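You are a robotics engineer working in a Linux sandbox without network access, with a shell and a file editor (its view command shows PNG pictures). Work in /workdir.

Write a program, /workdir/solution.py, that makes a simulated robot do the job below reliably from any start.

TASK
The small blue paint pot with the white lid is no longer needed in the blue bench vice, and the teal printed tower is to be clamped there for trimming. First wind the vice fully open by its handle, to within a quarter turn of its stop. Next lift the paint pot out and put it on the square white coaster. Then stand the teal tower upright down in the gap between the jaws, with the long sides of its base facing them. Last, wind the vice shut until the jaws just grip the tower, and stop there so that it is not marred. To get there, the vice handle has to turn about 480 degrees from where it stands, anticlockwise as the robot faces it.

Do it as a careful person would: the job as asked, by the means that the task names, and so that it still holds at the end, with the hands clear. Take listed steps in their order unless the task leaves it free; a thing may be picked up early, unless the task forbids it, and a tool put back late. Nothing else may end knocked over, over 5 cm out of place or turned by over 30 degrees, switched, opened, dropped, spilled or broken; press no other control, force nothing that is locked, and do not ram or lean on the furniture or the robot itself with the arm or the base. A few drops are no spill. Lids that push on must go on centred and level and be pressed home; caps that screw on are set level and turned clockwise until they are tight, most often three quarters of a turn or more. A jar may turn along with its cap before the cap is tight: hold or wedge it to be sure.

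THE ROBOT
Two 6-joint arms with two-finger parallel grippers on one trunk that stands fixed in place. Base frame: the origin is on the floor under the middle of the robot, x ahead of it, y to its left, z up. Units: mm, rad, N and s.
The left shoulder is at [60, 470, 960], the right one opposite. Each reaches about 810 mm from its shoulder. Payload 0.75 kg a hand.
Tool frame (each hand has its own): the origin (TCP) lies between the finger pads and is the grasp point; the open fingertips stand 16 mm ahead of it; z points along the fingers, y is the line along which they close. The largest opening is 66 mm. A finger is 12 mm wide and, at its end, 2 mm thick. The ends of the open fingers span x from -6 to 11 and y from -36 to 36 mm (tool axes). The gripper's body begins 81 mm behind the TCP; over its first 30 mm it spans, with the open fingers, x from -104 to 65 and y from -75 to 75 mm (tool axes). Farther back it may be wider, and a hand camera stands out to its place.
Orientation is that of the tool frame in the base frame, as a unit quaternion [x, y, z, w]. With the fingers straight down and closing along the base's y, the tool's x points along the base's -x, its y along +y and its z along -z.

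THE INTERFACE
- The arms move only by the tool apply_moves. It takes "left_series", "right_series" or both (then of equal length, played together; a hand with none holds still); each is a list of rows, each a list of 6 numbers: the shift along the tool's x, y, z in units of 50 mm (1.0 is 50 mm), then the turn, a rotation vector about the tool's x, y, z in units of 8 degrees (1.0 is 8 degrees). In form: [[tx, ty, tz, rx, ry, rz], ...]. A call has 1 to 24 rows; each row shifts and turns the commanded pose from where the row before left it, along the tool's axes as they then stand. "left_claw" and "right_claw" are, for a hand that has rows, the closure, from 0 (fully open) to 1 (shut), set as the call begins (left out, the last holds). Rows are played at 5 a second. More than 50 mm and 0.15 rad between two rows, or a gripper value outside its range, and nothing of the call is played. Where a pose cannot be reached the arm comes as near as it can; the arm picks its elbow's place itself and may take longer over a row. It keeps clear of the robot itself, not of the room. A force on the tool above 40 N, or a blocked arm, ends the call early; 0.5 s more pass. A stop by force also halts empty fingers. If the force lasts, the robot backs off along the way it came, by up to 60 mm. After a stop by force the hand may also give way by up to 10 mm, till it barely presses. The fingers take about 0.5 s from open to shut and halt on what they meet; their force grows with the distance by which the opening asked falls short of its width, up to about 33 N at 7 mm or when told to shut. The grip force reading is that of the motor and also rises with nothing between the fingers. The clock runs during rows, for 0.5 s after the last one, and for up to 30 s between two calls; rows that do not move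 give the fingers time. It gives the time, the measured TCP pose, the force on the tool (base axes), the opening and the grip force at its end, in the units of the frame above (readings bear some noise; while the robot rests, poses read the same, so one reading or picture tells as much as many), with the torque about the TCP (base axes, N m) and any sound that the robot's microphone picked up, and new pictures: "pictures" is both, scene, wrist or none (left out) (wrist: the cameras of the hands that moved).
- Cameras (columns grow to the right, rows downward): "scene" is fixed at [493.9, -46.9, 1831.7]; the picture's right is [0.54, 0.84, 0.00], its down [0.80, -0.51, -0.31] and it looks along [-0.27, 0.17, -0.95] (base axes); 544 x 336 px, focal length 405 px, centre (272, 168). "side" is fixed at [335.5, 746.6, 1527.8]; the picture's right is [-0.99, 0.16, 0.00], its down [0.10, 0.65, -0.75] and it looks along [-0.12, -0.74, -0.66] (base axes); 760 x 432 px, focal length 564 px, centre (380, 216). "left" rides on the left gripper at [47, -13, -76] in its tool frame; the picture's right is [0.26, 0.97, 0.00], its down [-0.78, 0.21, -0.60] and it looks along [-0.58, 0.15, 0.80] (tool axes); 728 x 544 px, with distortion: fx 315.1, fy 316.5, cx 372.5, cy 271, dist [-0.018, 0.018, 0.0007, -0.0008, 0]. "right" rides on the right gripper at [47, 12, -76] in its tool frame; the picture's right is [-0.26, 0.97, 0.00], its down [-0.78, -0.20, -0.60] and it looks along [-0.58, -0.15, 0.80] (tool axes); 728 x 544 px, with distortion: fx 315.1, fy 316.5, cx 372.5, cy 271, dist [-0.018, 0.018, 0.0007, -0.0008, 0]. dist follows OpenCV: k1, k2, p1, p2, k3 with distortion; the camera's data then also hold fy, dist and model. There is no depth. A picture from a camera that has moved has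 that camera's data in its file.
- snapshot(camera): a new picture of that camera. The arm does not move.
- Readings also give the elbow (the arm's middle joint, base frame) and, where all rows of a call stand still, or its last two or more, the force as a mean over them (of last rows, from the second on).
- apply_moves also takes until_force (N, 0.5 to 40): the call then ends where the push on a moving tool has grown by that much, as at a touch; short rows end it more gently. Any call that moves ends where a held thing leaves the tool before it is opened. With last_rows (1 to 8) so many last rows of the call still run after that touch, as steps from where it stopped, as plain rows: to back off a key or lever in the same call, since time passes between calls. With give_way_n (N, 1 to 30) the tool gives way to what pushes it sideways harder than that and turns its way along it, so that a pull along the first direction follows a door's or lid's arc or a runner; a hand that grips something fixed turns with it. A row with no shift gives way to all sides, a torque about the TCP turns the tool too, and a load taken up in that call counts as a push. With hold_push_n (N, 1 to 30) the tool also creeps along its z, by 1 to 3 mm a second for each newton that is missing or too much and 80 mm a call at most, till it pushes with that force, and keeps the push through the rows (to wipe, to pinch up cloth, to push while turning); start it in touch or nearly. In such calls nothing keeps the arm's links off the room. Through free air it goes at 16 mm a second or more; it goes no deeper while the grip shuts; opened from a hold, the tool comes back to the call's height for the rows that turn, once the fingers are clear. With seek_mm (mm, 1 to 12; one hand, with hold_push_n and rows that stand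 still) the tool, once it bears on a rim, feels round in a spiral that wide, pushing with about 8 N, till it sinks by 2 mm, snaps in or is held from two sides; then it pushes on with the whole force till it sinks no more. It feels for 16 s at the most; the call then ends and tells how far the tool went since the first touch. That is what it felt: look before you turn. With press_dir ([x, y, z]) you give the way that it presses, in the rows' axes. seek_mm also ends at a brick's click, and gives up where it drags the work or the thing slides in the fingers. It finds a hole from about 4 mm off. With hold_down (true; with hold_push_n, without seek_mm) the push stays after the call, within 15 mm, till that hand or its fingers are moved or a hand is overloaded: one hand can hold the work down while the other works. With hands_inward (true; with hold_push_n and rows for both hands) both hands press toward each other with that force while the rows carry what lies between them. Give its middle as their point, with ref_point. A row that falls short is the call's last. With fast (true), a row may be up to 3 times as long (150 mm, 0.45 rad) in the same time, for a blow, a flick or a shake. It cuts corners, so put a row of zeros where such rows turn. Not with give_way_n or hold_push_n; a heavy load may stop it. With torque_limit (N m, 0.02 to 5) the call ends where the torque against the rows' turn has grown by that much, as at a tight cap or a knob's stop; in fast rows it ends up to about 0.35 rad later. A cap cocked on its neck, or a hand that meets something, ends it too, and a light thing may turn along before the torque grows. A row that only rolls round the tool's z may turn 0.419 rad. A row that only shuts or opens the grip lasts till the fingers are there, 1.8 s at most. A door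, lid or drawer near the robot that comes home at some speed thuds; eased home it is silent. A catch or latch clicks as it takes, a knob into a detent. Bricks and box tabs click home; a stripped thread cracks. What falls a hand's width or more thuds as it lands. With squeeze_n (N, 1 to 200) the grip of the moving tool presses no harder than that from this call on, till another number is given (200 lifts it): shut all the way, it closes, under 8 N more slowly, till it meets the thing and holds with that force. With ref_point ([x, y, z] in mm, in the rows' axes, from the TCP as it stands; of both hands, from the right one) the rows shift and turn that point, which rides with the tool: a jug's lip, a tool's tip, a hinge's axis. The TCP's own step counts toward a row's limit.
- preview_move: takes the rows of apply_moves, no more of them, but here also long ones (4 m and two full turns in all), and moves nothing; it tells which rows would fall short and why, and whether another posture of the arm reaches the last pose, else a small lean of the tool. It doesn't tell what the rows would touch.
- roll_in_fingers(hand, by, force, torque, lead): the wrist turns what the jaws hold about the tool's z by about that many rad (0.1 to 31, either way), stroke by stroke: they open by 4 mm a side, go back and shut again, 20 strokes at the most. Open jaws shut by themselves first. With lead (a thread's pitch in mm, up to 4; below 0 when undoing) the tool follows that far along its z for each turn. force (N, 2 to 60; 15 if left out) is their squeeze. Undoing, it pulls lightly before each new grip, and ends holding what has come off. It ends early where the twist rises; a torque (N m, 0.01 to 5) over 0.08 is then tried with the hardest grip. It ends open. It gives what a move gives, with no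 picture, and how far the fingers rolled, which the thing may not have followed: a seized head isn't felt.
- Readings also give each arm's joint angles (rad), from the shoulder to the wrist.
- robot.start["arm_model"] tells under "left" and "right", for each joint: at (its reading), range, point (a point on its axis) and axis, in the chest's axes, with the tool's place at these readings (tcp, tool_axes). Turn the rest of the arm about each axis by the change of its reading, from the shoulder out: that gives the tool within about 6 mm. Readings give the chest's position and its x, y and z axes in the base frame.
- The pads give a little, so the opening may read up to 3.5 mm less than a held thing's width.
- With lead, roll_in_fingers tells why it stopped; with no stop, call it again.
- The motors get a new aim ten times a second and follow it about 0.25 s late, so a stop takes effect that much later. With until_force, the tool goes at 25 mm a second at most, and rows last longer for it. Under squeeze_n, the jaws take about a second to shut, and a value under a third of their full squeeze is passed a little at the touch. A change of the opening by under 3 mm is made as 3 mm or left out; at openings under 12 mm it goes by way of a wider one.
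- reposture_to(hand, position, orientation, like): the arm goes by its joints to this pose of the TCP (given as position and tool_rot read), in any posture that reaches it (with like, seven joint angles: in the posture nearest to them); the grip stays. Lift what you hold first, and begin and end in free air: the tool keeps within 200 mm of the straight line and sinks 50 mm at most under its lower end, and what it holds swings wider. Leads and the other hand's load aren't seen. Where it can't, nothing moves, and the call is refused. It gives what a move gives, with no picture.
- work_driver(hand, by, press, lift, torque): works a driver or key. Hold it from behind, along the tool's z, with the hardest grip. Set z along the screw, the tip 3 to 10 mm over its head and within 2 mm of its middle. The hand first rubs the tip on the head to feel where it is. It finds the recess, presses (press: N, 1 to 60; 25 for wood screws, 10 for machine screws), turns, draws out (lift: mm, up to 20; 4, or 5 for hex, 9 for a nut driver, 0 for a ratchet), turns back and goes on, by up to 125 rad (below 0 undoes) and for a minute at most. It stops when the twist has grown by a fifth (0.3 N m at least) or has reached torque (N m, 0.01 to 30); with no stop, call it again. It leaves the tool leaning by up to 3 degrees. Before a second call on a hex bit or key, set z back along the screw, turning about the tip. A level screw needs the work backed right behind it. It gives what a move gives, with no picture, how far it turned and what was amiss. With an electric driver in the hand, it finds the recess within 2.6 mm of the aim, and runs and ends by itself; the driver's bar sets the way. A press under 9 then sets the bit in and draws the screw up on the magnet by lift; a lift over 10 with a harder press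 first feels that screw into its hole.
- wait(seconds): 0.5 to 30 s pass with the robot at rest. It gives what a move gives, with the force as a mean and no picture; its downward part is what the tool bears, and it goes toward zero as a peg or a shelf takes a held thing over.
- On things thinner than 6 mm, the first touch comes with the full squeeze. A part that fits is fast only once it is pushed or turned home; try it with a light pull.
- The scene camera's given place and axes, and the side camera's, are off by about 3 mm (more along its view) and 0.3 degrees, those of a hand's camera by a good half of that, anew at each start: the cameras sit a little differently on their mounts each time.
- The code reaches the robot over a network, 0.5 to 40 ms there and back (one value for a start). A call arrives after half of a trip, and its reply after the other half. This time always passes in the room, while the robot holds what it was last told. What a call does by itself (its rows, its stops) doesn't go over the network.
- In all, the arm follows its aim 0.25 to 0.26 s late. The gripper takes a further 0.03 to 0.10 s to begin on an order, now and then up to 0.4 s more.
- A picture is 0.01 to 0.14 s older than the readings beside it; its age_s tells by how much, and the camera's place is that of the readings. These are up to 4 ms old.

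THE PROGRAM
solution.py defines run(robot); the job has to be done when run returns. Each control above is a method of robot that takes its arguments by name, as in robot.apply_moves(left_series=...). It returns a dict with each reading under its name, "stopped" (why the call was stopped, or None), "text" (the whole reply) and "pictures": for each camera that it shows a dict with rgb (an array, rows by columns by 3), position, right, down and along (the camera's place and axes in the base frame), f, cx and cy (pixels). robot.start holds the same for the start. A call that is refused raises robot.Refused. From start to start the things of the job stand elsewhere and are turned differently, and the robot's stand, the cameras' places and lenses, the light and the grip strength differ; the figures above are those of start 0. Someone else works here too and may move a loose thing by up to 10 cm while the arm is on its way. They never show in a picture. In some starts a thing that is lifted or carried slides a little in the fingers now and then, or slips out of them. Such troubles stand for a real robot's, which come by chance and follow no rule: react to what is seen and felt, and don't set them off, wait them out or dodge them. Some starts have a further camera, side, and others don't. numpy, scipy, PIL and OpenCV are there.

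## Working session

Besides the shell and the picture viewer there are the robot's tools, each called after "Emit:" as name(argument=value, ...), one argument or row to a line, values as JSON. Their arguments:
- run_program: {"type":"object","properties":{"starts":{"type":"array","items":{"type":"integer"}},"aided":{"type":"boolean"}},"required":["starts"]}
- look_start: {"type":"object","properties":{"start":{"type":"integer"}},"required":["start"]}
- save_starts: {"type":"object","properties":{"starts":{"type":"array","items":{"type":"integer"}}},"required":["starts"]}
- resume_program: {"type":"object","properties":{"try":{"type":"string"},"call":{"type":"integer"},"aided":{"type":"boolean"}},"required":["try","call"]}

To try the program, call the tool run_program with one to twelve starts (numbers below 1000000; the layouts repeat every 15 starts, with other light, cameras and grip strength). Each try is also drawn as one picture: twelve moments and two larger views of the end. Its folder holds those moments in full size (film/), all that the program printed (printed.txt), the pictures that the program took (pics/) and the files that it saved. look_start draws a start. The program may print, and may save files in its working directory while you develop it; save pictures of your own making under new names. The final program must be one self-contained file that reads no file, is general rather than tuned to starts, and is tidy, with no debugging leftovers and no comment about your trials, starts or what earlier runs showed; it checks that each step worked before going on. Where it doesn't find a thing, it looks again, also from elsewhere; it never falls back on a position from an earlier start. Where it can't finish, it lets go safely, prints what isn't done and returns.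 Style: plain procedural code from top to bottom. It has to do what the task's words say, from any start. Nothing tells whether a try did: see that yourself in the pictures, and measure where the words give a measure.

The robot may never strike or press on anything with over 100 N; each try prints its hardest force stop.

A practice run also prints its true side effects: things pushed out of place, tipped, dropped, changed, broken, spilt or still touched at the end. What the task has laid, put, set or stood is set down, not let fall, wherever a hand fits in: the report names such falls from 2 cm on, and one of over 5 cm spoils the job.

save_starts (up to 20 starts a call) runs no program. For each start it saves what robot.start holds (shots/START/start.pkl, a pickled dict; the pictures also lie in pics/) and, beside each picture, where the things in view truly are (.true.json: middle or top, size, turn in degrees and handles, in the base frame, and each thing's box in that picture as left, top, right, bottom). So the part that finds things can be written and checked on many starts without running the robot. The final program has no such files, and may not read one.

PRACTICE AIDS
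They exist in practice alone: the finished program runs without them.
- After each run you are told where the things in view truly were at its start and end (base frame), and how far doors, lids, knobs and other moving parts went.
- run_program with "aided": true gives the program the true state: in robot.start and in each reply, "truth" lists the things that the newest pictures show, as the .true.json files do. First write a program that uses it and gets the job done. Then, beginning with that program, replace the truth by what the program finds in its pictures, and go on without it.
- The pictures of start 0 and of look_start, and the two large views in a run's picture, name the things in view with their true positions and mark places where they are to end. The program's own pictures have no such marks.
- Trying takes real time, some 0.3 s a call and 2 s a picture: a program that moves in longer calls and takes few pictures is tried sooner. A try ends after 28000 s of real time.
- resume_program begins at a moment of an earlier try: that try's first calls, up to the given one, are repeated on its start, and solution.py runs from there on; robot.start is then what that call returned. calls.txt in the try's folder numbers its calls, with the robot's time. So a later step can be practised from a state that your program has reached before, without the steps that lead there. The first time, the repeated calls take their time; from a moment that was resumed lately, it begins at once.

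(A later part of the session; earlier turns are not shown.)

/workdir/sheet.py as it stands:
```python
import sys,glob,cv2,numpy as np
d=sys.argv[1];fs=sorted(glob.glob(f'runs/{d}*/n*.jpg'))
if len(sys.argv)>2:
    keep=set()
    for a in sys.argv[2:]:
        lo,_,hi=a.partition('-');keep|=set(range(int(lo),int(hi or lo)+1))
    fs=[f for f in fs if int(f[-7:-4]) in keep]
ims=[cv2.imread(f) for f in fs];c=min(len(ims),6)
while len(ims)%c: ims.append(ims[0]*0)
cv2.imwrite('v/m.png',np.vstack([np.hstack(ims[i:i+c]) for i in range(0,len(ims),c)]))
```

Emit:
run_program(
  starts=[3,4,7,10,13,21],
  aided=true,
)

```text
start 3: the program ran to its end; ended at 449 s after 257 calls; force stops 2, the hardest at 40 N; side effects: none; picture: runs/017_start3/film.png
truly, at the start (base frame, mm): vice handle middle [318.0, -73.0, 907.0], turned to 480.0 degrees (shut 0.0, open 2400.0); settled paint pot middle [440.0, -75.0, 994.0], turned -179.0 degrees; blank coaster middle [480.0, 110.0, 863.0], turned -180.0 degrees; stringy test tower middle [480.0, -290.0, 899.0], turned -90.0 degrees; bench vice jaw gap top [425.0, -80.0, 928.0], turned -90.0 degrees; vice jaw middle [419.0, -80.0, 928.0], slid to 8.0 (shut 0.0, open 40.0); tarnished brass gear middle [450.0, -480.0, 867.0], turned -180.0 degrees; rough wood offcut middle [480.0, 350.0, 877.0], turned -180.0 degrees; pencil middle [640.0, 140.0, 864.0], turned -50.0 degrees
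truly, at the end (base frame, mm): vice handle middle [338.0, -79.0, 931.0], turned to 1706.2 degrees (shut 0.0, open 2400.0); settled paint pot middle [481.0, 106.0, 897.0], turned -177.0 degrees; blank coaster middle [480.0, 110.0, 863.0], turned 180.0 degrees; stringy test tower middle [439.0, -80.0, 967.0], turned -90.0 degrees; bench vice jaw gap top [425.0, -80.0, 928.0], turned -90.0 degrees; tarnished brass gear middle [450.0, -480.0, 867.0], turned -180.0 degrees; rough wood offcut middle [480.0, 350.0, 877.0], turned -180.0 degrees; marked wood block middle [450.0, 610.0, 874.0], turned -84.0 degrees; sanding block middle [440.0, -660.0, 875.0], turned -180.0 degrees; polishing tumbler power switch middle [598.0, -435.0, 910.0], turned to -0.0 degrees (shut 0.0, open 44.0)
truly, parts that move: vice handle turns from 0 (shut) to 2400 (open) degrees: 480 at the start, 23.4 to 1706.2 on the way, 1706.2 at the end; vice jaw slides from 0 (shut) to 40 (open) mm: 8 at the start, 0.4 to 28.4 on the way, 28.4 at the end; polishing tumbler power switch turns from 0 (shut) to 44 (open) degrees: -0 at the start, -0 to -0 on the way, -0 at the end; polishing tumbler timer dial turns from 0 (shut) to 120 (open) degrees: 0 at the start, 0 to 0 on the way, 0 at the end; drill bench second drawer slides from 0 (shut) to 340 (open) mm: 0 at the start, 0 to 0 on the way, 0 at the end; drill bench third drawer slides from 0 (shut) to 340 (open) mm: 0 at the start, 0 to 0 on the way, 0 at the end; sanding disc turns from 0 (shut) to 360 (open) degrees: -0 at the start, -0 to -0 on the way, -0 at the end; disc sander power switch turns from 0 (shut) to 44 (open) degrees: -0 at the start, -0 to -0 on the way, -0 at the end
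Done.

start 4: the program ran to its end; ended at 358 s after 206 calls; force stops 0; side effects: none; picture: runs/017_start4/film.png
truly, at the start (base frame, mm): vice handle middle [368.0, 27.0, 907.0], turned to 480.0 degrees (shut 0.0, open 2400.0); settled paint pot middle [490.0, 25.0, 994.0], turned -179.0 degrees; blank coaster middle [530.0, 210.0, 863.0], turned -180.0 degrees; stringy test tower middle [530.0, -190.0, 899.0], turned -90.0 degrees; bench vice jaw gap top [475.0, 20.0, 928.0], turned -90.0 degrees; vice jaw middle [469.0, 20.0, 928.0], slid to 8.0 (shut 0.0, open 40.0); tarnished brass gear middle [500.0, -380.0, 867.0], turned -180.0 degrees
truly, at the end (base frame, mm): vice handle middle [388.0, 21.0, 931.0], turned to 1706.0 degrees (shut 0.0, open 2400.0); settled paint pot middle [529.0, 208.0, 897.0], turned -131.0 degrees; blank coaster middle [530.0, 210.0, 863.0], turned 180.0 degrees; stringy test tower middle [489.0, 18.0, 967.0], turned -90.0 degrees; bench vice jaw gap top [475.0, 20.0, 928.0], turned -90.0 degrees; tarnished brass gear middle [500.0, -380.0, 867.0], turned -180.0 degrees; rough wood offcut middle [530.0, 450.0, 877.0], turned -180.0 degrees; sanding block middle [490.0, -560.0, 875.0], turned -180.0 degrees
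truly, parts that move: vice handle turns from 0 (shut) to 2400 (open) degrees: 480 at the start, 30 to 1706 on the way, 1706 at the end; vice jaw slides from 0 (shut) to 40 (open) mm: 8 at the start, 0.5 to 28.4 on the way, 28.4 at the end; polishing tumbler power switch turns from 0 (shut) to 44 (open) degrees: -0 at the start, -0 to -0 on the way, -0 at the end; polishing tumbler timer dial turns from 0 (shut) to 120 (open) degrees: 0 at the start, 0 to 0 on the way, 0 at the end; drill bench second drawer slides from 0 (shut) to 340 (open) mm: 0 at the start, 0 to 0 on the way, 0 at the end; drill bench third drawer slides from 0 (shut) to 340 (open) mm: 0 at the start, 0 to 0 on the way, 0 at the end; sanding disc turns from 0 (shut) to 360 (open) degrees: -0 at the start, -0 to -0 on the way, -0 at the end; disc sander power switch turns from 0 (shut) to 44 (open) degrees: -0 at the start, -0 to -0 on the way, -0 at the end
Done.

start 7: the program ran to its end; ended at 379 s after 220 calls; force stops 0; side effects: none; picture: runs/017_start7/film.png
truly, at the start (base frame, mm): vice handle middle [218.0, 27.0, 907.0], turned to 480.0 degrees (shut 0.0, open 2400.0); settled paint pot middle [340.0, 25.0, 994.0], turned -179.0 degrees; blank coaster middle [380.0, 210.0, 863.0], turned 180.0 degrees; stringy test tower middle [380.0, -190.0, 899.0], turned -90.0 degrees; bench vice jaw gap top [325.0, 20.0, 928.0], turned -90.0 degrees; vice jaw middle [319.0, 20.0, 928.0], slid to 8.0 (shut 0.0, open 40.0); pencil middle [540.0, 240.0, 864.0], turned -50.0 degrees; rough wood offcut middle [380.0, 450.0, 877.0], turned 180.0 degrees; extrusion offcut middle [550.0, -50.0, 870.0], turned 180.0 degrees; tarnished brass gear middle [350.0, -380.0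, 867.0], turned 180.0 degrees; polishing tumbler power switch middle [498.0, -335.0, 910.0], turned to -0.0 degrees (shut 0.0, open 44.0); wall hook middle [558.0, -180.0, 868.0], turned -106.0 degrees; drill bench second drawer middle [442.0, 332.0, 746.0], slid to 0.0 (shut 0.0, open 340.0); polishing tumbler timer dial middle [505.0, -388.0, 911.0], turned to 0.0 degrees (shut 0.0, open 120.0)
truly, at the end (base frame, mm): vice handle middle [238.0, 21.0, 931.0], turned to 1705.3 degrees (shut 0.0, open 2400.0); settled paint pot middle [381.0, 208.0, 897.0], turned -177.0 degrees; blank coaster middle [380.0, 210.0, 863.0], turned 180.0 degrees; stringy test tower middle [339.0, 19.0, 967.0], turned -90.0 degrees; bench vice jaw gap top [325.0, 20.0, 928.0], turned -90.0 degrees; tarnished brass gear middle [350.0, -380.0, 867.0], turned 180.0 degrees; rough wood offcut middle [380.0, 450.0, 877.0], turned 180.0 degrees; sanding block middle [340.0, -560.0, 875.0], turned 180.0 degrees; polishing tumbler timer dial middle [505.0, -388.0, 911.0], turned to 0.0 degrees (shut 0.0, open 120.0); polishing tumbler power switch middle [498.0, -335.0, 910.0], turned to -0.0 degrees (shut 0.0, open 44.0); polishing tumbler start button middle [509.0, -509.0, 907.0], slid to -0.0 (shut 0.0, open 4.0); unpainted vase middle [380.0, -680.0, 925.0], turned 180.0 degrees; polishing tumbler lid middle [636.0, -420.0, 1006.0], turned to -0.0 degrees (shut 0.0, open 100.0)
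truly, parts that move: vice handle turns from 0 (shut) to 2400 (open) degrees: 480 at the start, 21.6 to 1705.3 on the way, 1705.3 at the end; vice jaw slides from 0 (shut) to 40 (open) mm: 8 at the start, 0.4 to 28.4 on the way, 28.4 at the end; polishing tumbler power switch turns from 0 (shut) to 44 (open) degrees: -0 at the start, -0 to -0 on the way, -0 at the end; drill bench second drawer slides from 0 (shut) to 340 (open) mm: 0 at the start, 0 to 0 on the way, 0 at the end; polishing tumbler timer dial turns from 0 (shut) to 120 (open) degrees: 0 at the start, 0 to 0 on the way, 0 at the end; polishing tumbler start button slides from 0 (shut) to 4 (open) mm: -0 at the start, -0 to -0 on the way, -0 at the end; polishing tumbler lid turns from 0 (shut) to 100 (open) degrees: -0 at the start, -0 to -0 on the way, -0 at the end; drill bench third drawer slides from 0 (shut) to 340 (open) mm: 0 at the start, 0 to 0 on the way, 0 at the end
Done.

start 10: the program ran to its end; ended at 319 s after 188 calls; force stops 0; side effects: none; picture: runs/017_start10/film.png
truly, at the start (base frame, mm): vice handle middle [268.0, 26.0, 907.0], turned to 480.0 degrees (shut 0.0, open 2400.0); settled paint pot middle [390.0, 25.0, 994.0], turned -179.0 degrees; blank coaster middle [430.0, 210.0, 863.0], turned 180.0 degrees; stringy test tower middle [430.0, -190.0, 899.0], turned -90.0 degrees; vice jaw middle [369.0, 20.0, 928.0], slid to 8.0 (shut 0.0, open 40.0); tarnished brass gear middle [400.0, -380.0, 867.0], turned 180.0 degrees; extrusion offcut middle [600.0, -50.0, 870.0], turned 180.0 degrees; polishing tumbler power switch middle [548.0, -335.0, 910.0], turned to -0.0 degrees (shut 0.0, open 44.0); pencil middle [590.0, 240.0, 864.0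], turned -50.0 degrees; wall hook middle [608.0, -180.0, 868.0], turned -106.0 degrees; rough wood offcut middle [430.0, 450.0, 877.0], turned 180.0 degrees
truly, at the end (base frame, mm): vice handle middle [288.0, 21.0, 931.0], turned to 1705.6 degrees (shut 0.0, open 2400.0); settled paint pot middle [439.0, 210.0, 897.0], turned -149.0 degrees; blank coaster middle [430.0, 210.0, 863.0], turned 180.0 degrees; stringy test tower middle [389.0, 19.0, 967.0], turned -90.0 degrees; bench vice jaw gap top [375.0, 20.0, 928.0], turned -90.0 degrees; tarnished brass gear middle [400.0, -380.0, 867.0], turned 180.0 degrees; rough wood offcut middle [430.0, 450.0, 877.0], turned 180.0 degrees; sanding block middle [390.0, -560.0, 875.0], turned 180.0 degrees; polishing tumbler timer dial middle [555.0, -388.0, 911.0], turned to 0.0 degrees (shut 0.0, open 120.0); polishing tumbler power switch middle [548.0, -335.0, 910.0], turned to -0.0 degrees (shut 0.0, open 44.0); unpainted vase middle [430.0, -680.0, 925.0], turned 180.0 degrees; polishing tumbler start button middle [559.0, -509.0, 907.0], slid to -0.0 (shut 0.0, open 4.0)
truly, parts that move: vice handle turns from 0 (shut) to 2400 (open) degrees: 480 at the start, 25.6 to 1705.6 on the way, 1705.6 at the end; vice jaw slides from 0 (shut) to 40 (open) mm: 8 at the start, 0.4 to 28.4 on the way, 28.4 at the end; polishing tumbler power switch turns from 0 (shut) to 44 (open) degrees: -0 at the start, -0 to -0 on the way, -0 at the end; polishing tumbler timer dial turns from 0 (shut) to 120 (open) degrees: 0 at the start, 0 to 0 on the way, 0 at the end; polishing tumbler start button slides from 0 (shut) to 4 (open) mm: -0 at the start, -0 to -0 on the way, -0 at the end; drill bench third drawer slides from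 0 (shut) to 340 (open) mm: 0 at the start, 0 to 0 on the way, 0 at the end; drill bench second drawer slides from 0 (shut) to 340 (open) mm: 0 at the start, 0 to 0 on the way, 0 at the end; sanding disc turns from 0 (shut) to 360 (open) degrees: -0 at the start, -0 to -0 on the way, -0 at the end
Done.

start 13: the program ran to its end; ended at 410 s after 226 calls; force stops 0; side effects: none; picture: runs/017_start13/film.png
truly, at the start (base frame, mm): vice handle middle [368.0, -24.0, 907.0], turned to 480.0 degrees (shut 0.0, open 2400.0); settled paint pot middle [490.0, -25.0, 994.0], turned -179.0 degrees; blank coaster middle [530.0, 160.0, 863.0], turned 180.0 degrees; stringy test tower middle [530.0, -240.0, 899.0], turned -90.0 degrees; vice jaw middle [469.0, -30.0, 928.0], slid to 8.0 (shut 0.0, open 40.0)
truly, at the end (base frame, mm): vice handle middle [388.0, -29.0, 931.0], turned to 1705.5 degrees (shut 0.0, open 2400.0); settled paint pot middle [529.0, 157.0, 897.0], turned 2.0 degrees; blank coaster middle [530.0, 160.0, 863.0], turned 180.0 degrees; stringy test tower middle [489.0, -30.0, 967.0], turned -90.0 degrees; tarnished brass gear middle [500.0, -430.0, 867.0], turned 180.0 degrees; rough wood offcut middle [530.0, 400.0, 877.0], turned 180.0 degrees; sanding block middle [490.0, -610.0, 875.0], turned 180.0 degrees
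truly, parts that move: vice handle turns from 0 (shut) to 2400 (open) degrees: 480 at the start, 24.3 to 1705.5 on the way, 1705.5 at the end; vice jaw slides from 0 (shut) to 40 (open) mm: 8 at the start, 0.4 to 28.4 on the way, 28.4 at the end; drill bench second drawer slides from 0 (shut) to 340 (open) mm: 0 at the start, 0 to 0 on the way, 0 at the end; polishing tumbler power switch turns from 0 (shut) to 44 (open) degrees: -0 at the start, -0 to -0 on the way, -0 at the end; polishing tumbler timer dial turns from 0 (shut) to 120 (open) degrees: 0 at the start, 0 to 0 on the way, 0 at the end; drill bench third drawer slides from 0 (shut) to 340 (open) mm: 0 at the start, 0 to 0 on the way, 0 at the end; sanding disc turns from 0 (shut) to 360 (open) degrees: -0 at the start, -0 to -0 on the way, -0 at the end; polishing tumbler lid turns from 0 (shut) to 100 (open) degrees: -0 at the start, -0 to -0 on the way, -0 at the end
Done.

start 21: the program ran to its end; ended at 310 s after 163 calls; force stops 0; side effects: none; picture: runs/017_start21/film.png
truly, at the start (base frame, mm): vice handle middle [318.0, 77.0, 907.0], turned to 480.0 degrees (shut 0.0, open 2400.0); settled paint pot middle [440.0, 75.0, 994.0], turned -179.0 degrees; blank coaster middle [480.0, 260.0, 863.0], turned -180.0 degrees; stringy test tower middle [480.0, -140.0, 899.0], turned -90.0 degrees; bench vice jaw gap top [425.0, 70.0, 928.0], turned -90.0 degrees; vice jaw middle [419.0, 70.0, 928.0], slid to 8.0 (shut 0.0, open 40.0); sanding block middle [440.0, -510.0, 875.0], turned -180.0 degrees; unpainted vase middle [480.0, -630.0, 925.0], turned -180.0 degrees; tarnished brass gear middle [450.0, -330.0, 867.0], turned -180.0 degrees; polishing tumbler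 start button middle [609.0, -459.0, 907.0], slid to -0.0 (shut 0.0, open 4.0); polishing tumbler timer dial middle [605.0, -338.0, 911.0], turned to 0.0 degrees (shut 0.0, open 120.0); rough wood offcut middle [480.0, 500.0, 877.0], turned -180.0 degrees; duct tape middle [640.0, -580.0, 884.0], turned -180.0 degrees
truly, at the end (base frame, mm): vice handle middle [310.0, 60.0, 910.0], turned to 37.5 degrees (shut 0.0, open 2400.0); settled paint pot middle [466.0, 246.0, 897.0], turned 123.0 degrees; blank coaster middle [480.0, 260.0, 863.0], turned 180.0 degrees; stringy test tower middle [426.0, 69.0, 967.0], turned -90.0 degrees; bench vice jaw gap top [425.0, 70.0, 928.0], turned -90.0 degrees; sanding block middle [440.0, -510.0, 875.0], turned -180.0 degrees; rough wood offcut middle [480.0, 500.0, 877.0], turned -180.0 degrees; tarnished brass gear middle [450.0, -330.0, 867.0], turned -180.0 degrees; unpainted vase middle [480.0, -630.0, 925.0], turned -180.0 degrees; vice jaw middle [411.0, 70.0, 928.0], slid to 0.6 (shut 0.0, open 40.0)
truly, parts that move: vice handle turns from 0 (shut) to 2400 (open) degrees: 480 at the start, 37.5 to 483.3 on the way, 37.5 at the end; vice jaw slides from 0 (shut) to 40 (open) mm: 8 at the start, 0.6 to 8.1 on the way, 0.6 at the end; polishing tumbler start button slides from 0 (shut) to 4 (open) mm: -0 at the start, -0 to -0 on the way, -0 at the end; polishing tumbler timer dial turns from 0 (shut) to 120 (open) degrees: 0 at the start, 0 to 0 on the way, 0 at the end; polishing tumbler power switch turns from 0 (shut) to 44 (open) degrees: -0 at the start, -0 to -0 on the way, -0 at the end; drill bench third drawer slides from 0 (shut) to 340 (open) mm: 0 at the start, 0 to 0 on the way, 0 at the end; drill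 bench second drawer slides from 0 (shut) to 340 (open) mm: 0 at the start, 0 to 0 on the way, 0 at the end; sanding disc turns from 0 (shut) to 360 (open) degrees: -0 at the start, -0 to -0 on the way, -0 at the end
Not done: wind the vice shut on the tower; see that the pot is still on the coaster
```

```bash
cd /workdir; cut -c1-190 runs/017_start21/log.txt | grep -v " turn \| feel "; echo; grep -B3 -A3 STOP runs/017_start3/log.txt | cut -c1-330
```

```text
   4.2 survey 0.5 [459.9  96.3 834.1   0.    0.    0.3]
   4.2 #0 pot search [-29.4 -17.  133.1]
   4.2 #1 tower search False
   4.2 #2 tower search False
   4.2 #3 coaster search [ 12.9 171.2   6.1]
  12.0 #4 vice right seen 499 share 0.22 [ 2.1  7.8 -9.8  0.4 -1.1 -1.4] reach 70
  18.5 #5 vice right seen 231 share 0.63 [ 14.5  12.7 -24.7   1.5   0.6   0.9] reach 70
  26.0 #6 vice right seen 378 share 0.81 [-6.1 20.1 -6.5 -0.8  3.2  3.9] reach 34
  34.0 #7 vice left seen 392 share 0.75 [ 14.   24.  -20.6   2.7   3.3   2.2] reach 70
  39.0 #8 vice left seen 266 share 0.51 [-0.5  4.4 -2.  -0.3  0.7 -0. ] reach 20
  41.5 #9 vice left seen 305 share 0.61 [ 2.3  2.1 -3.4 -0.4  0.1  0.4] reach 24
  44.5 #10 vice left seen 211 share 0.27 [-0.3 -0.1 -0.5  0.   0.2  0.1] reach 10
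  44.5 #11 crank  wound 449.9 backing -28
  50.8 #12 vice left seen 255 share 0.68 [ 1.1  0.9  0.1  0.  -0.   0.2] reach 12
  50.8 #13 crank  wound 478.5 backing 60
  50.8 TRUTH  handle 480.00 | pot [440.0, 75.0, 994.0] tilt 74 yaw -179.0 | coaster [480.0, 260.0, 863.0] tilt 0 yaw -180.0 | tower [480.0, -140.0, 899.0] tilt 0 yaw -90.0 | jaw 8.00
  58.7 #14 vice left seen 157 share 0.23 [-0.2  0.3 -0.7  0.1  0.2  0.1] reach 10
  58.7 #15 crank  wound 482.0 backing 2
  70.3 knob 14.1 [ 1.7  1.   1.2  0.2 -0.4  0.4]
  95.0 #16 vice left seen 193 share 0.44 [-2.4 -0.9 -2.3  0.1  0.5 -0.1] reach 11
  95.0 #17 crank  wound 39.4 backing -7
 101.3 #18 vice left seen 264 share 0.71 [ 0.5  0.3  0.   0.   0.1 -0. ] reach 10
 101.3 #19 crank  wound 37.7 backing 50
 101.3 TRUTH  handle 37.50 | pot [436.0, 74.0, 992.0] tilt 59 yaw -176.0 | coaster [480.0, 260.0, 863.0] tilt 0 yaw -180.0 | tower [480.0, -140.0, 899.0] tilt 0 yaw -90.0 | jaw 0.60
 101.3 checkpoint open
 106.0 #20 vice left seen 107 share 0.25 [ 0.6 -0.4  0.3 -0.2 -0.1  0. ] reach 12
 106.0 #21 coaster  seen 165 share 1.00 [12.4 19.5  0.3  0.9  0.5  0.4]
 109.4 #22 vice left seen 355 share 0.77 [-1.5  0.1 -0.8 -0.2  0.2 -0.2] reach 11
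 109.4 #23 pot  seen 104 share 0.27 [12.4 12.9  2.4 -0.1 -4.3  0. ]
 109.4 #24 pot search [-10.    2.4 130.9]
 109.4 TRUTH  handle 37.50 | pot [436.0, 74.0, 992.0] tilt 59 yaw -176.0 | coaster [480.0, 260.0, 863.0] tilt 0 yaw -180.0 | tower [480.0, -140.0, 899.0] tilt 0 yaw -90.0 | jaw 0.60
 109.4 in place? pot -35.4 -188.3 92.7 57.5 [ 0.5 -0.  -0.8]
 109.4 pick pot 0 4.1 left
 114.4 #25 vice left seen 305 share 0.76 [-1.5 -0.1 -0.7 -0.1  0.1  0. ] reach 15
 114.4 #26 pot  seen 153 share 0.86 [-1.4  0.3  2.3  0.2  2.9 -0.2]
 117.7 #27 vice left seen 263 share 0.70 [-0.  -0.2  0.1 -0.2 -0.1  0.1] reach 12
 117.7 #28 pot  seen 162 share 0.80 [ 0.5 -0.3 -0.5  0.1 -0.4 -0.2]
 124.5 gripped pot 37.0 [ 0.4 -0.4  2.1  0.1 -0.4  0.4]
 128.0 #29 vice left seen 78 share 0.68 [ 0.1  0.2  0.1 -0.  -0.1  0. ] reach 13
 128.0 #30 held pot share 0.69 [ 2.9  1.1 -2.3 -0.2 -5.8  0. ] 37.0 [np.float64(0.69), np.float64(0.69), np.float64(0.56), np.float64(0.54), np.float64(0.69), np.float64(0.46), np.float64(0.
 128.0    est [-14.7   1.9 194.9] tilt 54 true [430.0, 75.0, 1054.0] 53 -176.0 [331.  70. 918.]
 128.0 deliver left 1.7 inf
 139.6 #31 held pot share 0.69 [ 0.3  0.5 -0.6  0.  -1.5 -0.4] 37.0 [np.float64(0.67), np.float64(0.67), np.float64(0.67), np.float64(0.46), np.float64(0.69), np.float64(0.5), np.float64(0.6
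 139.6    est [ 25.8 193.2 100.5] tilt 2 true [477.0, 263.0, 957.0] 3 -161.0 [331.  70. 918.]
 139.6 #32 coaster  seen 0 share 0.00 [0. 0. 0. 0. 0. 0.]
 139.6 #33 coaster search False
 139.6 #34 coaster  seen 41 share 0.80 [-12.6 -20.2   0.    0.   -0.   -0.7]
 141.4 deliver left 1.5 inf
 159.8 #35 vice left seen 238 share 0.57 [ 1.   1.  -0.4  0.  -0.2  0.4] reach 20
 159.8 #36 held pot share 0.55 [-0.1  0.3  0.4 -0.1  0.9 -0. ] 37.0 [np.float64(0.55), np.float64(0.54), np.float64(0.54), np.float64(0.54), np.float64(0.54), np.float64(0.36), np.float64(0.
 159.8    est [ 13.5 171.5 100.4] tilt 0 true [466.0, 247.0, 958.0] 1 123.0 [331.  70. 918.]
 159.8 #37 coaster  seen 0 share 0.00 [0. 0. 0. 0. 0. 0.]
 159.8 #38 coaster search False
 159.8 #39 coaster  seen 39 share 0.95 [-0.3  0.3  0.1 -0.   0.   0.1]
 167.9 #40 vice left seen 214 share 0.54 [ 1.8  1.4 -0.2  0.  -0.2  0.6] reach 18
 167.9 #41 held pot share 0.62 [ 0.3 -0.2  0.4  0.   0.6  0.1] 37.0 [np.float64(0.59), np.float64(0.59), np.float64(0.62), np.float64(0.59), np.float64(0.61), np.float64(0.6), np.float64(0.6
 167.9    est [ 12.4 170.3  52.3] tilt 1 true [466.0, 246.0, 910.0] 0 123.0 [331.  70. 918.]
 167.9 #42 coaster  seen 14 share 0.12 [0. 0. 0. 0. 0. 0.]
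 167.9 #43 coaster search False
 167.9 #44 coaster  seen 41 share 0.97 [ 0.4  0.1  0.  -0.  -0.   0.2]
 176.8 down [-0.  -0.3  1.4 -0.6 -0.3  0.1] [-6.7, 0.0, 7.3]
 189.9 #45 vice left seen 98 share 0.27 [ 0.8  0.1  0.5 -0.1 -0.2  0. ] reach 16
 189.9 #46 coaster  seen 138 share 0.99 [12.1 19.2 -0.3  0.   0.3  0.4]
 192.1 #47 vice left seen 131 share 0.25 [ 0.9  0.   0.7 -0.1 -0.3  0. ] reach 16
 192.1 #48 pot  seen 117 share 0.85 [-0.5  4.4 -2.3  1.3 -0.4  0. ]
 192.1 TRUTH  handle 37.50 | pot [466.0, 246.0, 897.0] tilt 0 yaw 123.0 | coaster [480.0, 260.0, 863.0] tilt 0 yaw 180.0 | tower [480.0, -140.0, 899.0] tilt 0 yaw -90.0 | jaw 0.60
 192.1 in place? pot -12.8 -15.1 -2.2 1.4 [ 0.5 -0.9 -0. ]
 192.1 checkpoint pot
 196.0 #49 tower search False
 196.0 #50 tower search False
 200.2 #51 vice left seen 510 share 0.78 [ 0.2  0.4  0.3 -0.  -0.2 -0. ] reach 15
 200.2 #52 tower search False
 203.1 #53 vice left seen 206 share 0.65 [ 1.4  0.5  0.5 -0.1 -0.4  0.1] reach 10
 203.1 #54 tower search False
 206.0 #55 vice left seen 131 share 0.25 [ 0.4 -0.3  0.5 -0.1 -0.2  0. ] reach 62
 206.0 #56 tower search False
 209.4 #57 vice left seen 47 share 0.34 [ 0.7 -0.1  0.6 -0.2 -0.2  0. ] reach 20
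 209.4 #58 tower search False
 212.5 #59 tower search False
 220.3 #60 vice right seen 164 share 0.85 [ 0.9  0.1  0.3 -0.   0.  -0.3] reach 11
 220.3 #61 tower search [  36.6 -211.2   37.1]
 220.3 TRUTH  handle 37.50 | pot [466.0, 246.0, 897.0] tilt 0 yaw 123.0 | coaster [480.0, 260.0, 863.0] tilt 0 yaw 180.0 | tower [480.0, -140.0, 899.0] tilt 0 yaw -90.0 | jaw 0.60
 220.3 in place? tower 55.6 -211.2 -69.9 0.0 [-1. -0. -0.]
 220.3 pick tower 0 10.3 right
 226.8 #62 vice right seen 258 share 0.79 [-0.1 -0.6  0.5  0.2 -0.2  0.1] reach 8
 226.8 #63 tower  seen 143 share 0.75 [-2.2  5.2 -0.9 -0.1  0.1 -0.3]
 230.5 #64 vice right seen 265 share 0.71 [ 0.1 -0.3  0.3  0.1 -0.1 -0. ] reach 7
 230.5 #65 tower  seen 127 share 0.70 [-0.3 -0.  -0.2  0.1  0.1  0.4]
 240.0 gripped tower 11.1 [ 1.9 -0.3  2.2 -0.  -0.2  0.2]
 243.5 #66 vice right seen 217 share 0.71 [ 0.1 -0.2 -0.3 -0.1 -0.1 -0. ] reach 7
 243.5 #67 held tower share 0.94 [-0.3 -1.  -4.8 -0.  -1.3 -0.7] 11.1 [np.float64(0.94)]
 243.5    est [  36.7 -208.9   98. ] tilt 1 true [483.0, -140.0, 959.0] 0 -89.0 [331.  70. 918.]
 243.5 deliver right 9.6 inf
 250.9 #68 vice right seen 176 share 0.85 [ 1.6  0.1 -0.5 -0.1 -0.1 -0.1] reach 29
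 250.9 #69 held tower share 0.78 [-0.4 -0.8 -0.4 -0.   1.1  0.2] 11.1 [np.float64(0.73), np.float64(0.78), np.float64(0.72), np.float64(0.72), np.float64(0.73), np.float64(0.73), np.float64(
 250.9    est [-18.2   0.2 168.8] tilt 1 true [428.0, 69.0, 1030.0] 2 -90.0 [331.  70. 918.]
 260.1 #70 vice right seen 296 share 0.73 [1.2 0.4 0.3 0.2 0.  0. ] reach 20
 260.1 #71 held tower share 0.81 [ 1.1 -0.2 -0.6  0.4 -0.5  0.4] 11.1 [np.float64(0.81)]
 260.1    est [-18.3  -0.2 123. ] tilt 1 true [427.0, 69.0, 985.0] 0 -90.0 [331.  70. 918.]
 269.4 down [-0.8 -0.2 -1.9  0.1 -0.  -0.1] [1.6, 2.2, 3.5]
 283.4 #72 vice left seen 436 share 0.88 [-1.2  0.1 -0.4  0.   0.2 -0.2] reach 13
 283.4 #73 tower  seen 82 share 0.95 [ 0.2 -3.  -1.4  1.2  0.3  1.2]
 283.4 TRUTH  handle 37.50 | pot [466.0, 246.0, 897.0] tilt 0 yaw 123.0 | coaster [480.0, 260.0, 863.0] tilt 0 yaw 180.0 | tower [426.0, 69.0, 967.0] tilt 0 yaw -90.0 | jaw 0.60
 283.4 in place? tower 0.2 -3.0 -1.4 1.2 [-1. -0.  0.]
 283.4 checkpoint tower
 289.9 #74 vice left seen 216 share 0.65 [-0.7 -0.7 -1.9  0.2  0.6  0.1] reach 9
 289.9 #75 crank  wound 47.3 backing -8
 296.4 #76 vice left seen 301 share 0.77 [ 0.7  1.1 -0.3  0.1 -0.   0.2] reach 9
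 296.4 #77 crank  wound 36.4 backing 18
 304.4 #78 vice left seen 289 share 0.48 [-0.3 -0.4 -1.1 -0.2  0.2 -0.1] reach 8
 304.4 #79 crank  wound 43.4 backing -7

 119.5 #27 held pot share 0.86 [ 0.4 -0.6 -0.4 -0.   1.   0.2] 38.4 [np.float64(0.86)]
 119.5    est [-13.    1.6 194.2] tilt 54 true [432.0, -79.0, 1055.0] 54 -174.0 [330. -80. 918.]
 119.5 deliver right 4.0 inf
 124.3 STOP right stopped in row 1 (right hand): the force on the tool passed its limit at 40 N (the readings are from after the stop); the commanded pose is now the measured one | clock: 124.3 left_position: [250.8, 406.8, 1176.2] left_tool_rot: [0.16, 0.971, -0.023, 0.177] left_force: [3.4, -1.0, 8.1] left_ft_torque: [0.12, 0.
 125.2 #28 held pot share 0.67 [-0.1 -0.2 -0.2 -0.2 -0.1  0.1] 38.4 [np.float64(0.67), np.float64(0.67), np.float64(0.67), np.float64(0.67), np.float64(0.67), np.float64(0.67), np.float64(0.67), np.float64(0.36), np.float64(0.67)]
 125.2    est [ 33.8 187.5  87. ] tilt 1 true [478.0, 108.0, 948.0] 1 -176.0 [330. -80. 918.]
 127.0 deliver right 5.8 inf
 136.7 #29 held pot share 0.65 [-0.1  0.2  0.6 -0.1  0.3  0. ] 38.4 [np.float64(0.65), np.float64(0.65), np.float64(0.65), np.float64(0.65), np.float64(0.65), np.float64(0.65), np.float64(0.65), np.float64(0.65), np.float64(0.29)]
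 136.7    est [ 35.8 188.1 108.4] tilt 1 true [480.0, 108.0, 970.0] 1 -177.0 [330. -80. 918.]
 138.2 deliver right 7.1 inf
 143.5 STOP right stopped in row 2 (right hand): the force on the tool passed its limit at 40 N (the readings are from after the stop); the commanded pose is now the measured one | clock: 143.5 left_position: [250.7, 406.7, 1175.2] left_tool_rot: [0.16, 0.971, -0.023, 0.177] left_force: [2.5, -1.5, 5.5] left_ft_torque: [0.1, 0.2
 144.4 #30 held pot share 0.66 [ 0.1 -0.1 -0.4 -0.   0.  -0. ] 38.4 [np.float64(0.66), np.float64(0.66), np.float64(0.66), np.float64(0.66), np.float64(0.66), np.float64(0.66), np.float64(0.66), np.float64(0.34), np.float64(0.66)]
 144.4    est [ 34.9 187.4 101.4] tilt 0 true [480.0, 107.0, 962.0] 0 -177.0 [330. -80. 918.]
 144.4 #31 coaster  seen 0 share 0.00 [0. 0. 0. 0. 0. 0.]
--
 239.8 #58 vice right seen 128 share 0.84 [ 0.  -0.3 -0.4  0.   0.1 -0. ] reach 7
 239.8 #59 crank  wound 24.3 backing 56
 252.9 knob 17.5 [ 0.9  1.1  1.   0.4 -0.3  0.2]
 254.7 STOP right stopped in row 4 (right hand): the held thing left the tool; the commanded pose is now the measured one | clock: 254.7 left_position: [249.8, 407.7, 1179.4] left_tool_rot: [0.163, 0.969, -0.028, 0.184] left_force: [1.3, -0.6, 5.4] left_ft_torque: [0.13, 0.3, 0.0] left_gripper_width: 66.0 left_finger_force: 0.1 
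 254.7 turn 84 behind 27.2 r 61.3 14.4 [-0.3, -1.0, 1.0] [54.7]
 263.7 #60 vice right seen 319 share 0.87 [ 0.1 -0.  -0.4 -0.  -0.  -0. ] reach 7
 263.7 #61 crank  wound 53.8 backing 50
--
 313.6 turn 955 behind 2.4 r 61.3 15.4 [4.1, 20.2, -1.9] [952.5]
 315.3 turn 1015 behind 1.1 r 60.1 15.4 [2.6, 19.5, -2.6] [1014.8]
 317.1 turn 1075 behind 3.3 r 58.8 15.4 [-1.9, 7.2, 7.9] [1071.6]
 319.1 STOP right stopped in row 6 (right hand): the held thing left the tool; the commanded pose is now the measured one | clock: 319.1 left_position: [249.8, 407.8, 1179.5] left_tool_rot: [0.161, 0.969, -0.028, 0.184] left_force: [0.1, -0.4, -0.2] left_ft_torque: [-0.02, -0.02, -0.01] left_gripper_width: 66.0 left_finger_force
 319.1 turn 1135 behind 10.2 r 63.3 13.8 [-0.4, -1.5, 0.1] [1119.0]
 328.2 #68 vice right seen 257 share 0.80 [ 0.3 -0.1 -0.1  0.  -0.1 -0. ] reach 7
 328.2 #69 crank  wound 1118.7 backing 94
--
 341.7 #74 vice right seen 151 share 0.86 [-0.1 -0.1 -0.3  0.   0.1  0. ] reach 7
 341.7 #75 crank  wound 1119.3 backing 66
 352.6 knob 17.4 [-0.4 -0.8  1.2 -0.4 -0.3  0.4]
 354.5 STOP right stopped in row 5 (right hand): the held thing left the tool; the commanded pose is now the measured one | clock: 354.5 left_position: [249.7, 407.8, 1179.5] left_tool_rot: [0.161, 0.969, -0.028, 0.184] left_force: [0.2, 0.2, -0.2] left_ft_torque: [0.02, 0.01, -0.02] left_gripper_width: 66.0 left_finger_force: 0
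 354.5 turn 1179 behind 21.9 r 57.2 15.8 [-0.4, -2.6, 0.1] [1156.3]
 363.2 #76 vice right seen 265 share 0.80 [ 0.1  0.1 -0.2  0.1  0.   0. ] reach 7
 363.2 #77 crank  wound 1156.2 backing 76
```

```bash
cd /workdir && ls runs/017_start21/pics | head -12; python3 -c "
from PIL import Image
import glob
fs=sorted(glob.glob('runs/017_start21/pics/*_s*.png'))[:4];print(fs)
m=Image.new('RGB',(544+760,432*2))
for f in fs:
    im=Image.open(f).convert('RGB'); m.paste(im,(0 if 'scene' in f else 544, 0 if '/000' in f else 432))
m.save('v/a.png')"; python3 sheet.py runs/017_start21 4 5 6 7 8 9 10 11 12 13 14 15 16 17 19 74 75 77 78 79
```

```text
000_left.json
000_left.png
000_right.json
000_right.png
000_scene.json
000_scene.png
000_side.json
000_side.png
003_scene.json
003_scene.png
004_side.json
004_side.png
['runs/017_start21/pics/000_scene.png', 'runs/017_start21/pics/000_side.png', 'runs/017_start21/pics/003_scene.png', 'runs/017_start21/pics/004_side.png']Traceback (most recent call last):
  File "/workdir/sheet.py", line 9, in <module>
    while len(ims)%c: ims.append(ims[0]*0)
          ~~~~~~~~^~
ZeroDivisionError: integer modulo by zero
```

View /workdir/v/a.png

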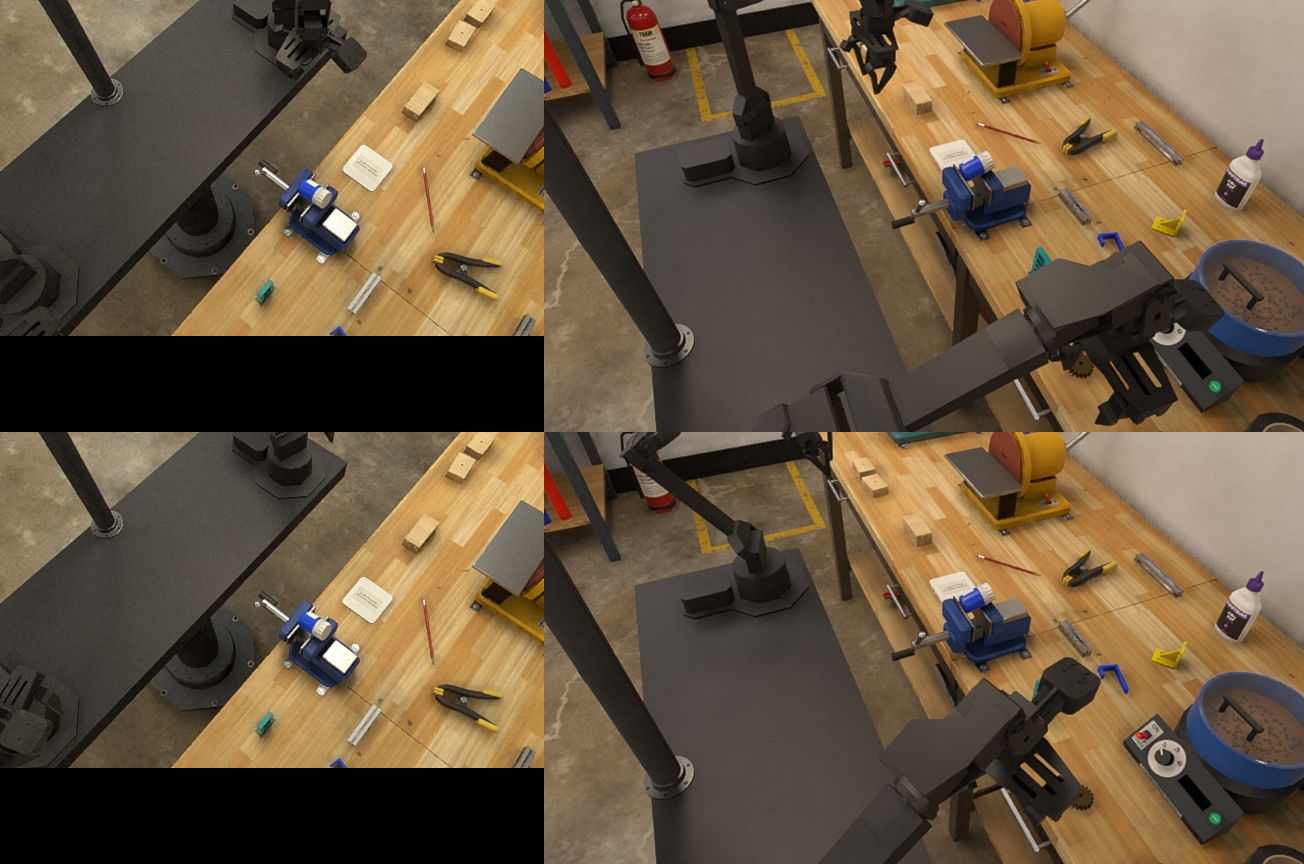

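View /workdir/v/m.png

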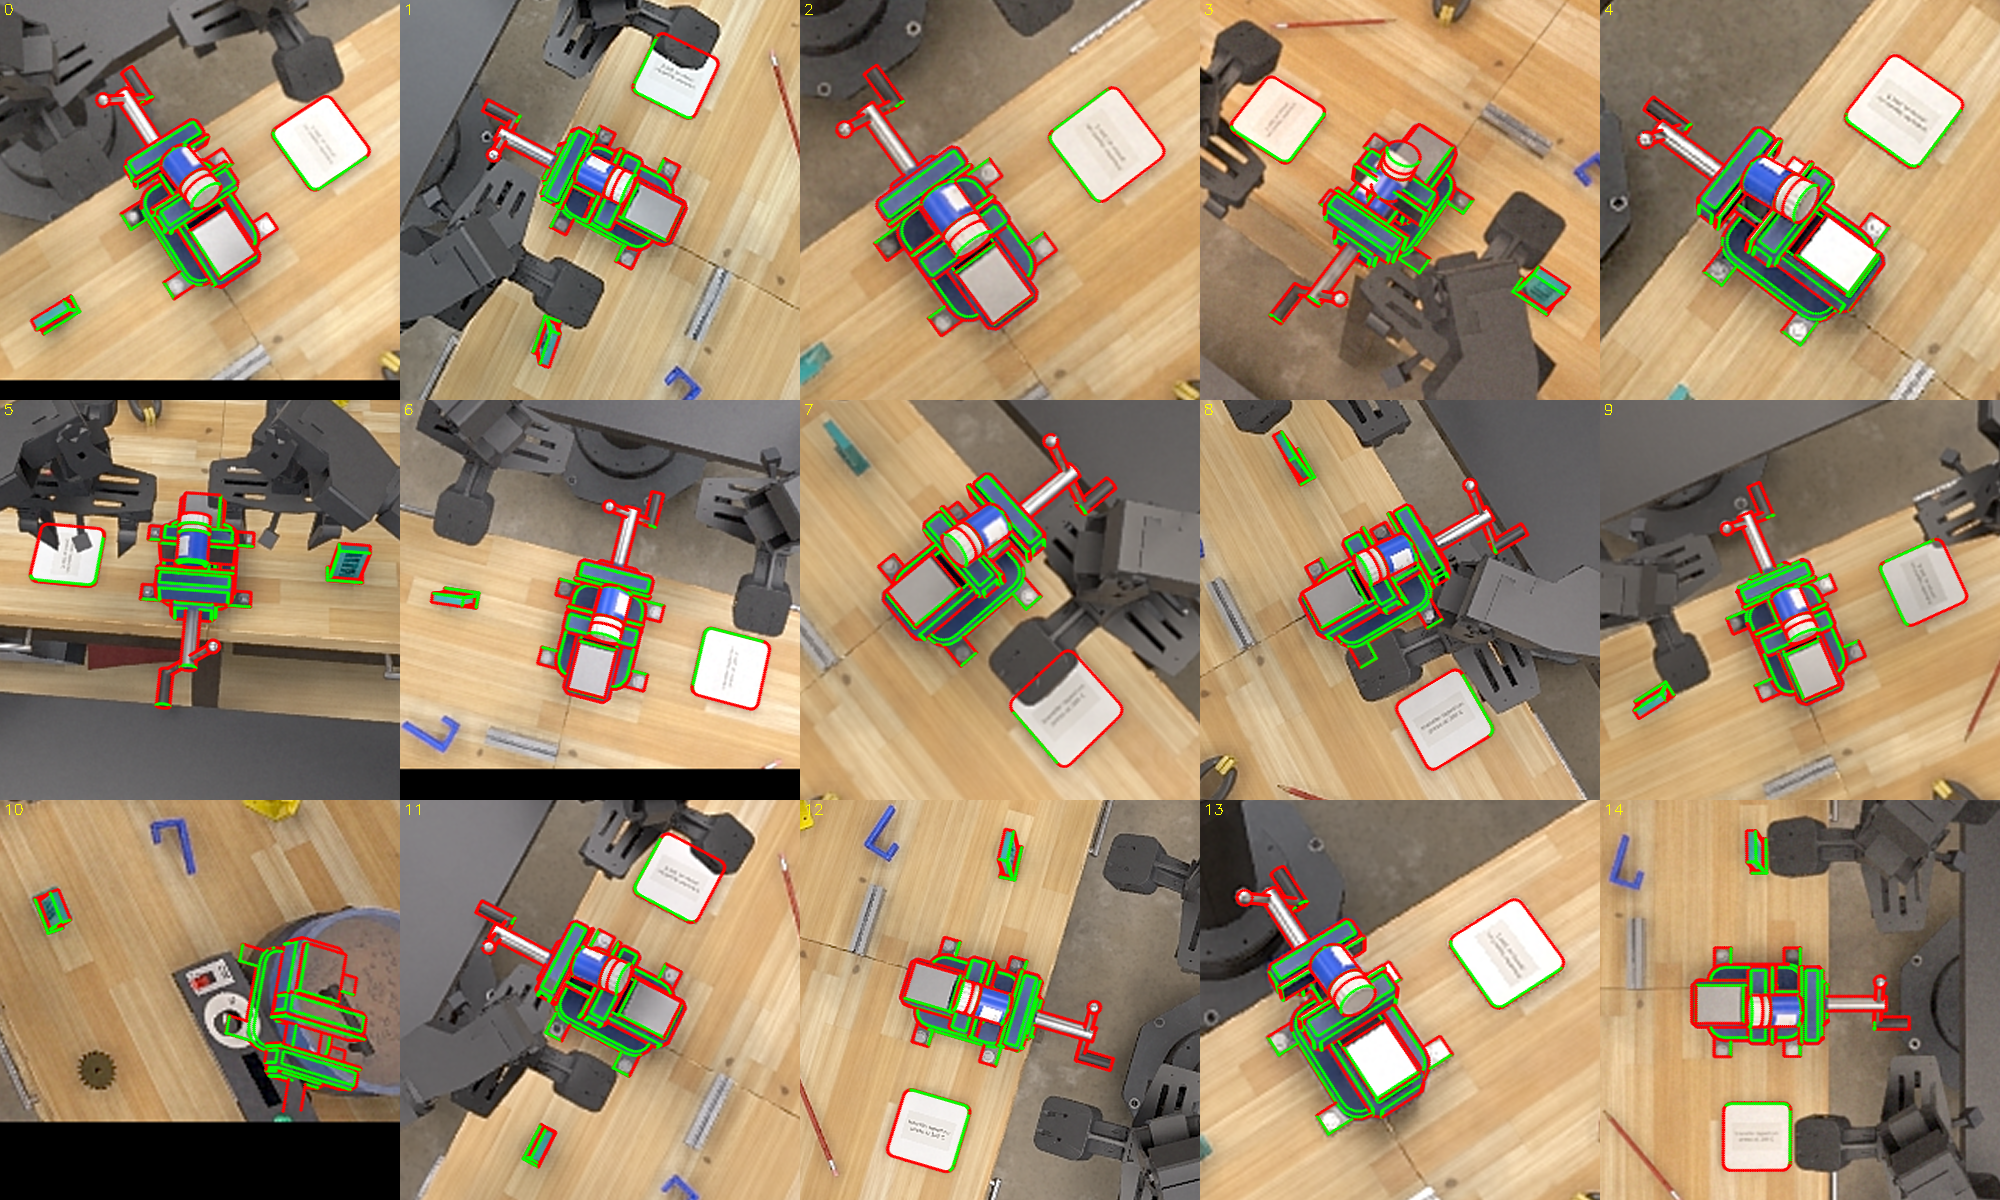

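```bash
cd /workdir && cat sheet.py truth.py; cat runs/017_start21/pics/003_scene.json | head -c 700; for d in runs/017*; do echo $d $(grep survey $d/log.txt | cut -c1-80) $(ls $d/pics | grep -c side); done
```

```text
import sys,glob,cv2,numpy as np
d=sys.argv[1];fs=sorted(glob.glob(f'runs/{d}*/n*.jpg'))
if len(sys.argv)>2:
    keep=set()
    for a in sys.argv[2:]:
        lo,_,hi=a.partition('-');keep|=set(range(int(lo),int(hi or lo)+1))
    fs=[f for f in fs if int(f[-7:-4]) in keep]
ims=[cv2.imread(f) for f in fs];c=min(len(ims),6)
while len(ims)%c: ims.append(ims[0]*0)
cv2.imwrite('v/m.png',np.vstack([np.hstack(ims[i:i+c]) for i in range(0,len(ims),c)]))
import json,glob,pickle,numpy as np
def truth(s):
    T={}
    for f in sorted(glob.glob(f'shots/{s}/pics/000_*.true.json')):
        for t in json.load(open(f))['things']:
            t=dict(t); b=t.pop('box',None)
            T.setdefault(t['name'],t).setdefault('boxes',{})
            if b: T[t['name']]['boxes'][f.split('_')[-1].split('.')[0]]=b
    return T
def start(s): return pickle.load(open(f'shots/{s}/start.pkl','rb'))
{"position": [589.0, -258.5, 1922.2], "right": [0.771, 0.6368, 0.0], "down": [0.5825, -0.7053, -0.4041], "along": [-0.2573, 0.3116, -0.9147], "f": 461.6, "cx": 272.0, "cy": 168.0, "age_s": 0.049}runs/017_start10 5.9 survey 0.6 [392. 19.2 854.4 0. 0. -0.2] 8
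runs/017_start13 6.0 survey 0.8 [490.3 -33.2 856.8 0. 0. -0.1] 4
runs/017_start21 4.2 survey 0.5 [459.9 96.3 834.1 0. 0. 0.3] 12
runs/017_start3 5.7 survey 0.6 [440.1 -79.8 851. 0. 0. 0.2] 8
runs/017_start4 6.0 survey 0.8 [494.7 23.7 859.2 0. 0. 0.1] 6
runs/017_start7 5.6 survey 0.9 [347.6 17.4 859.9 0. 0. -0.4] 6
```

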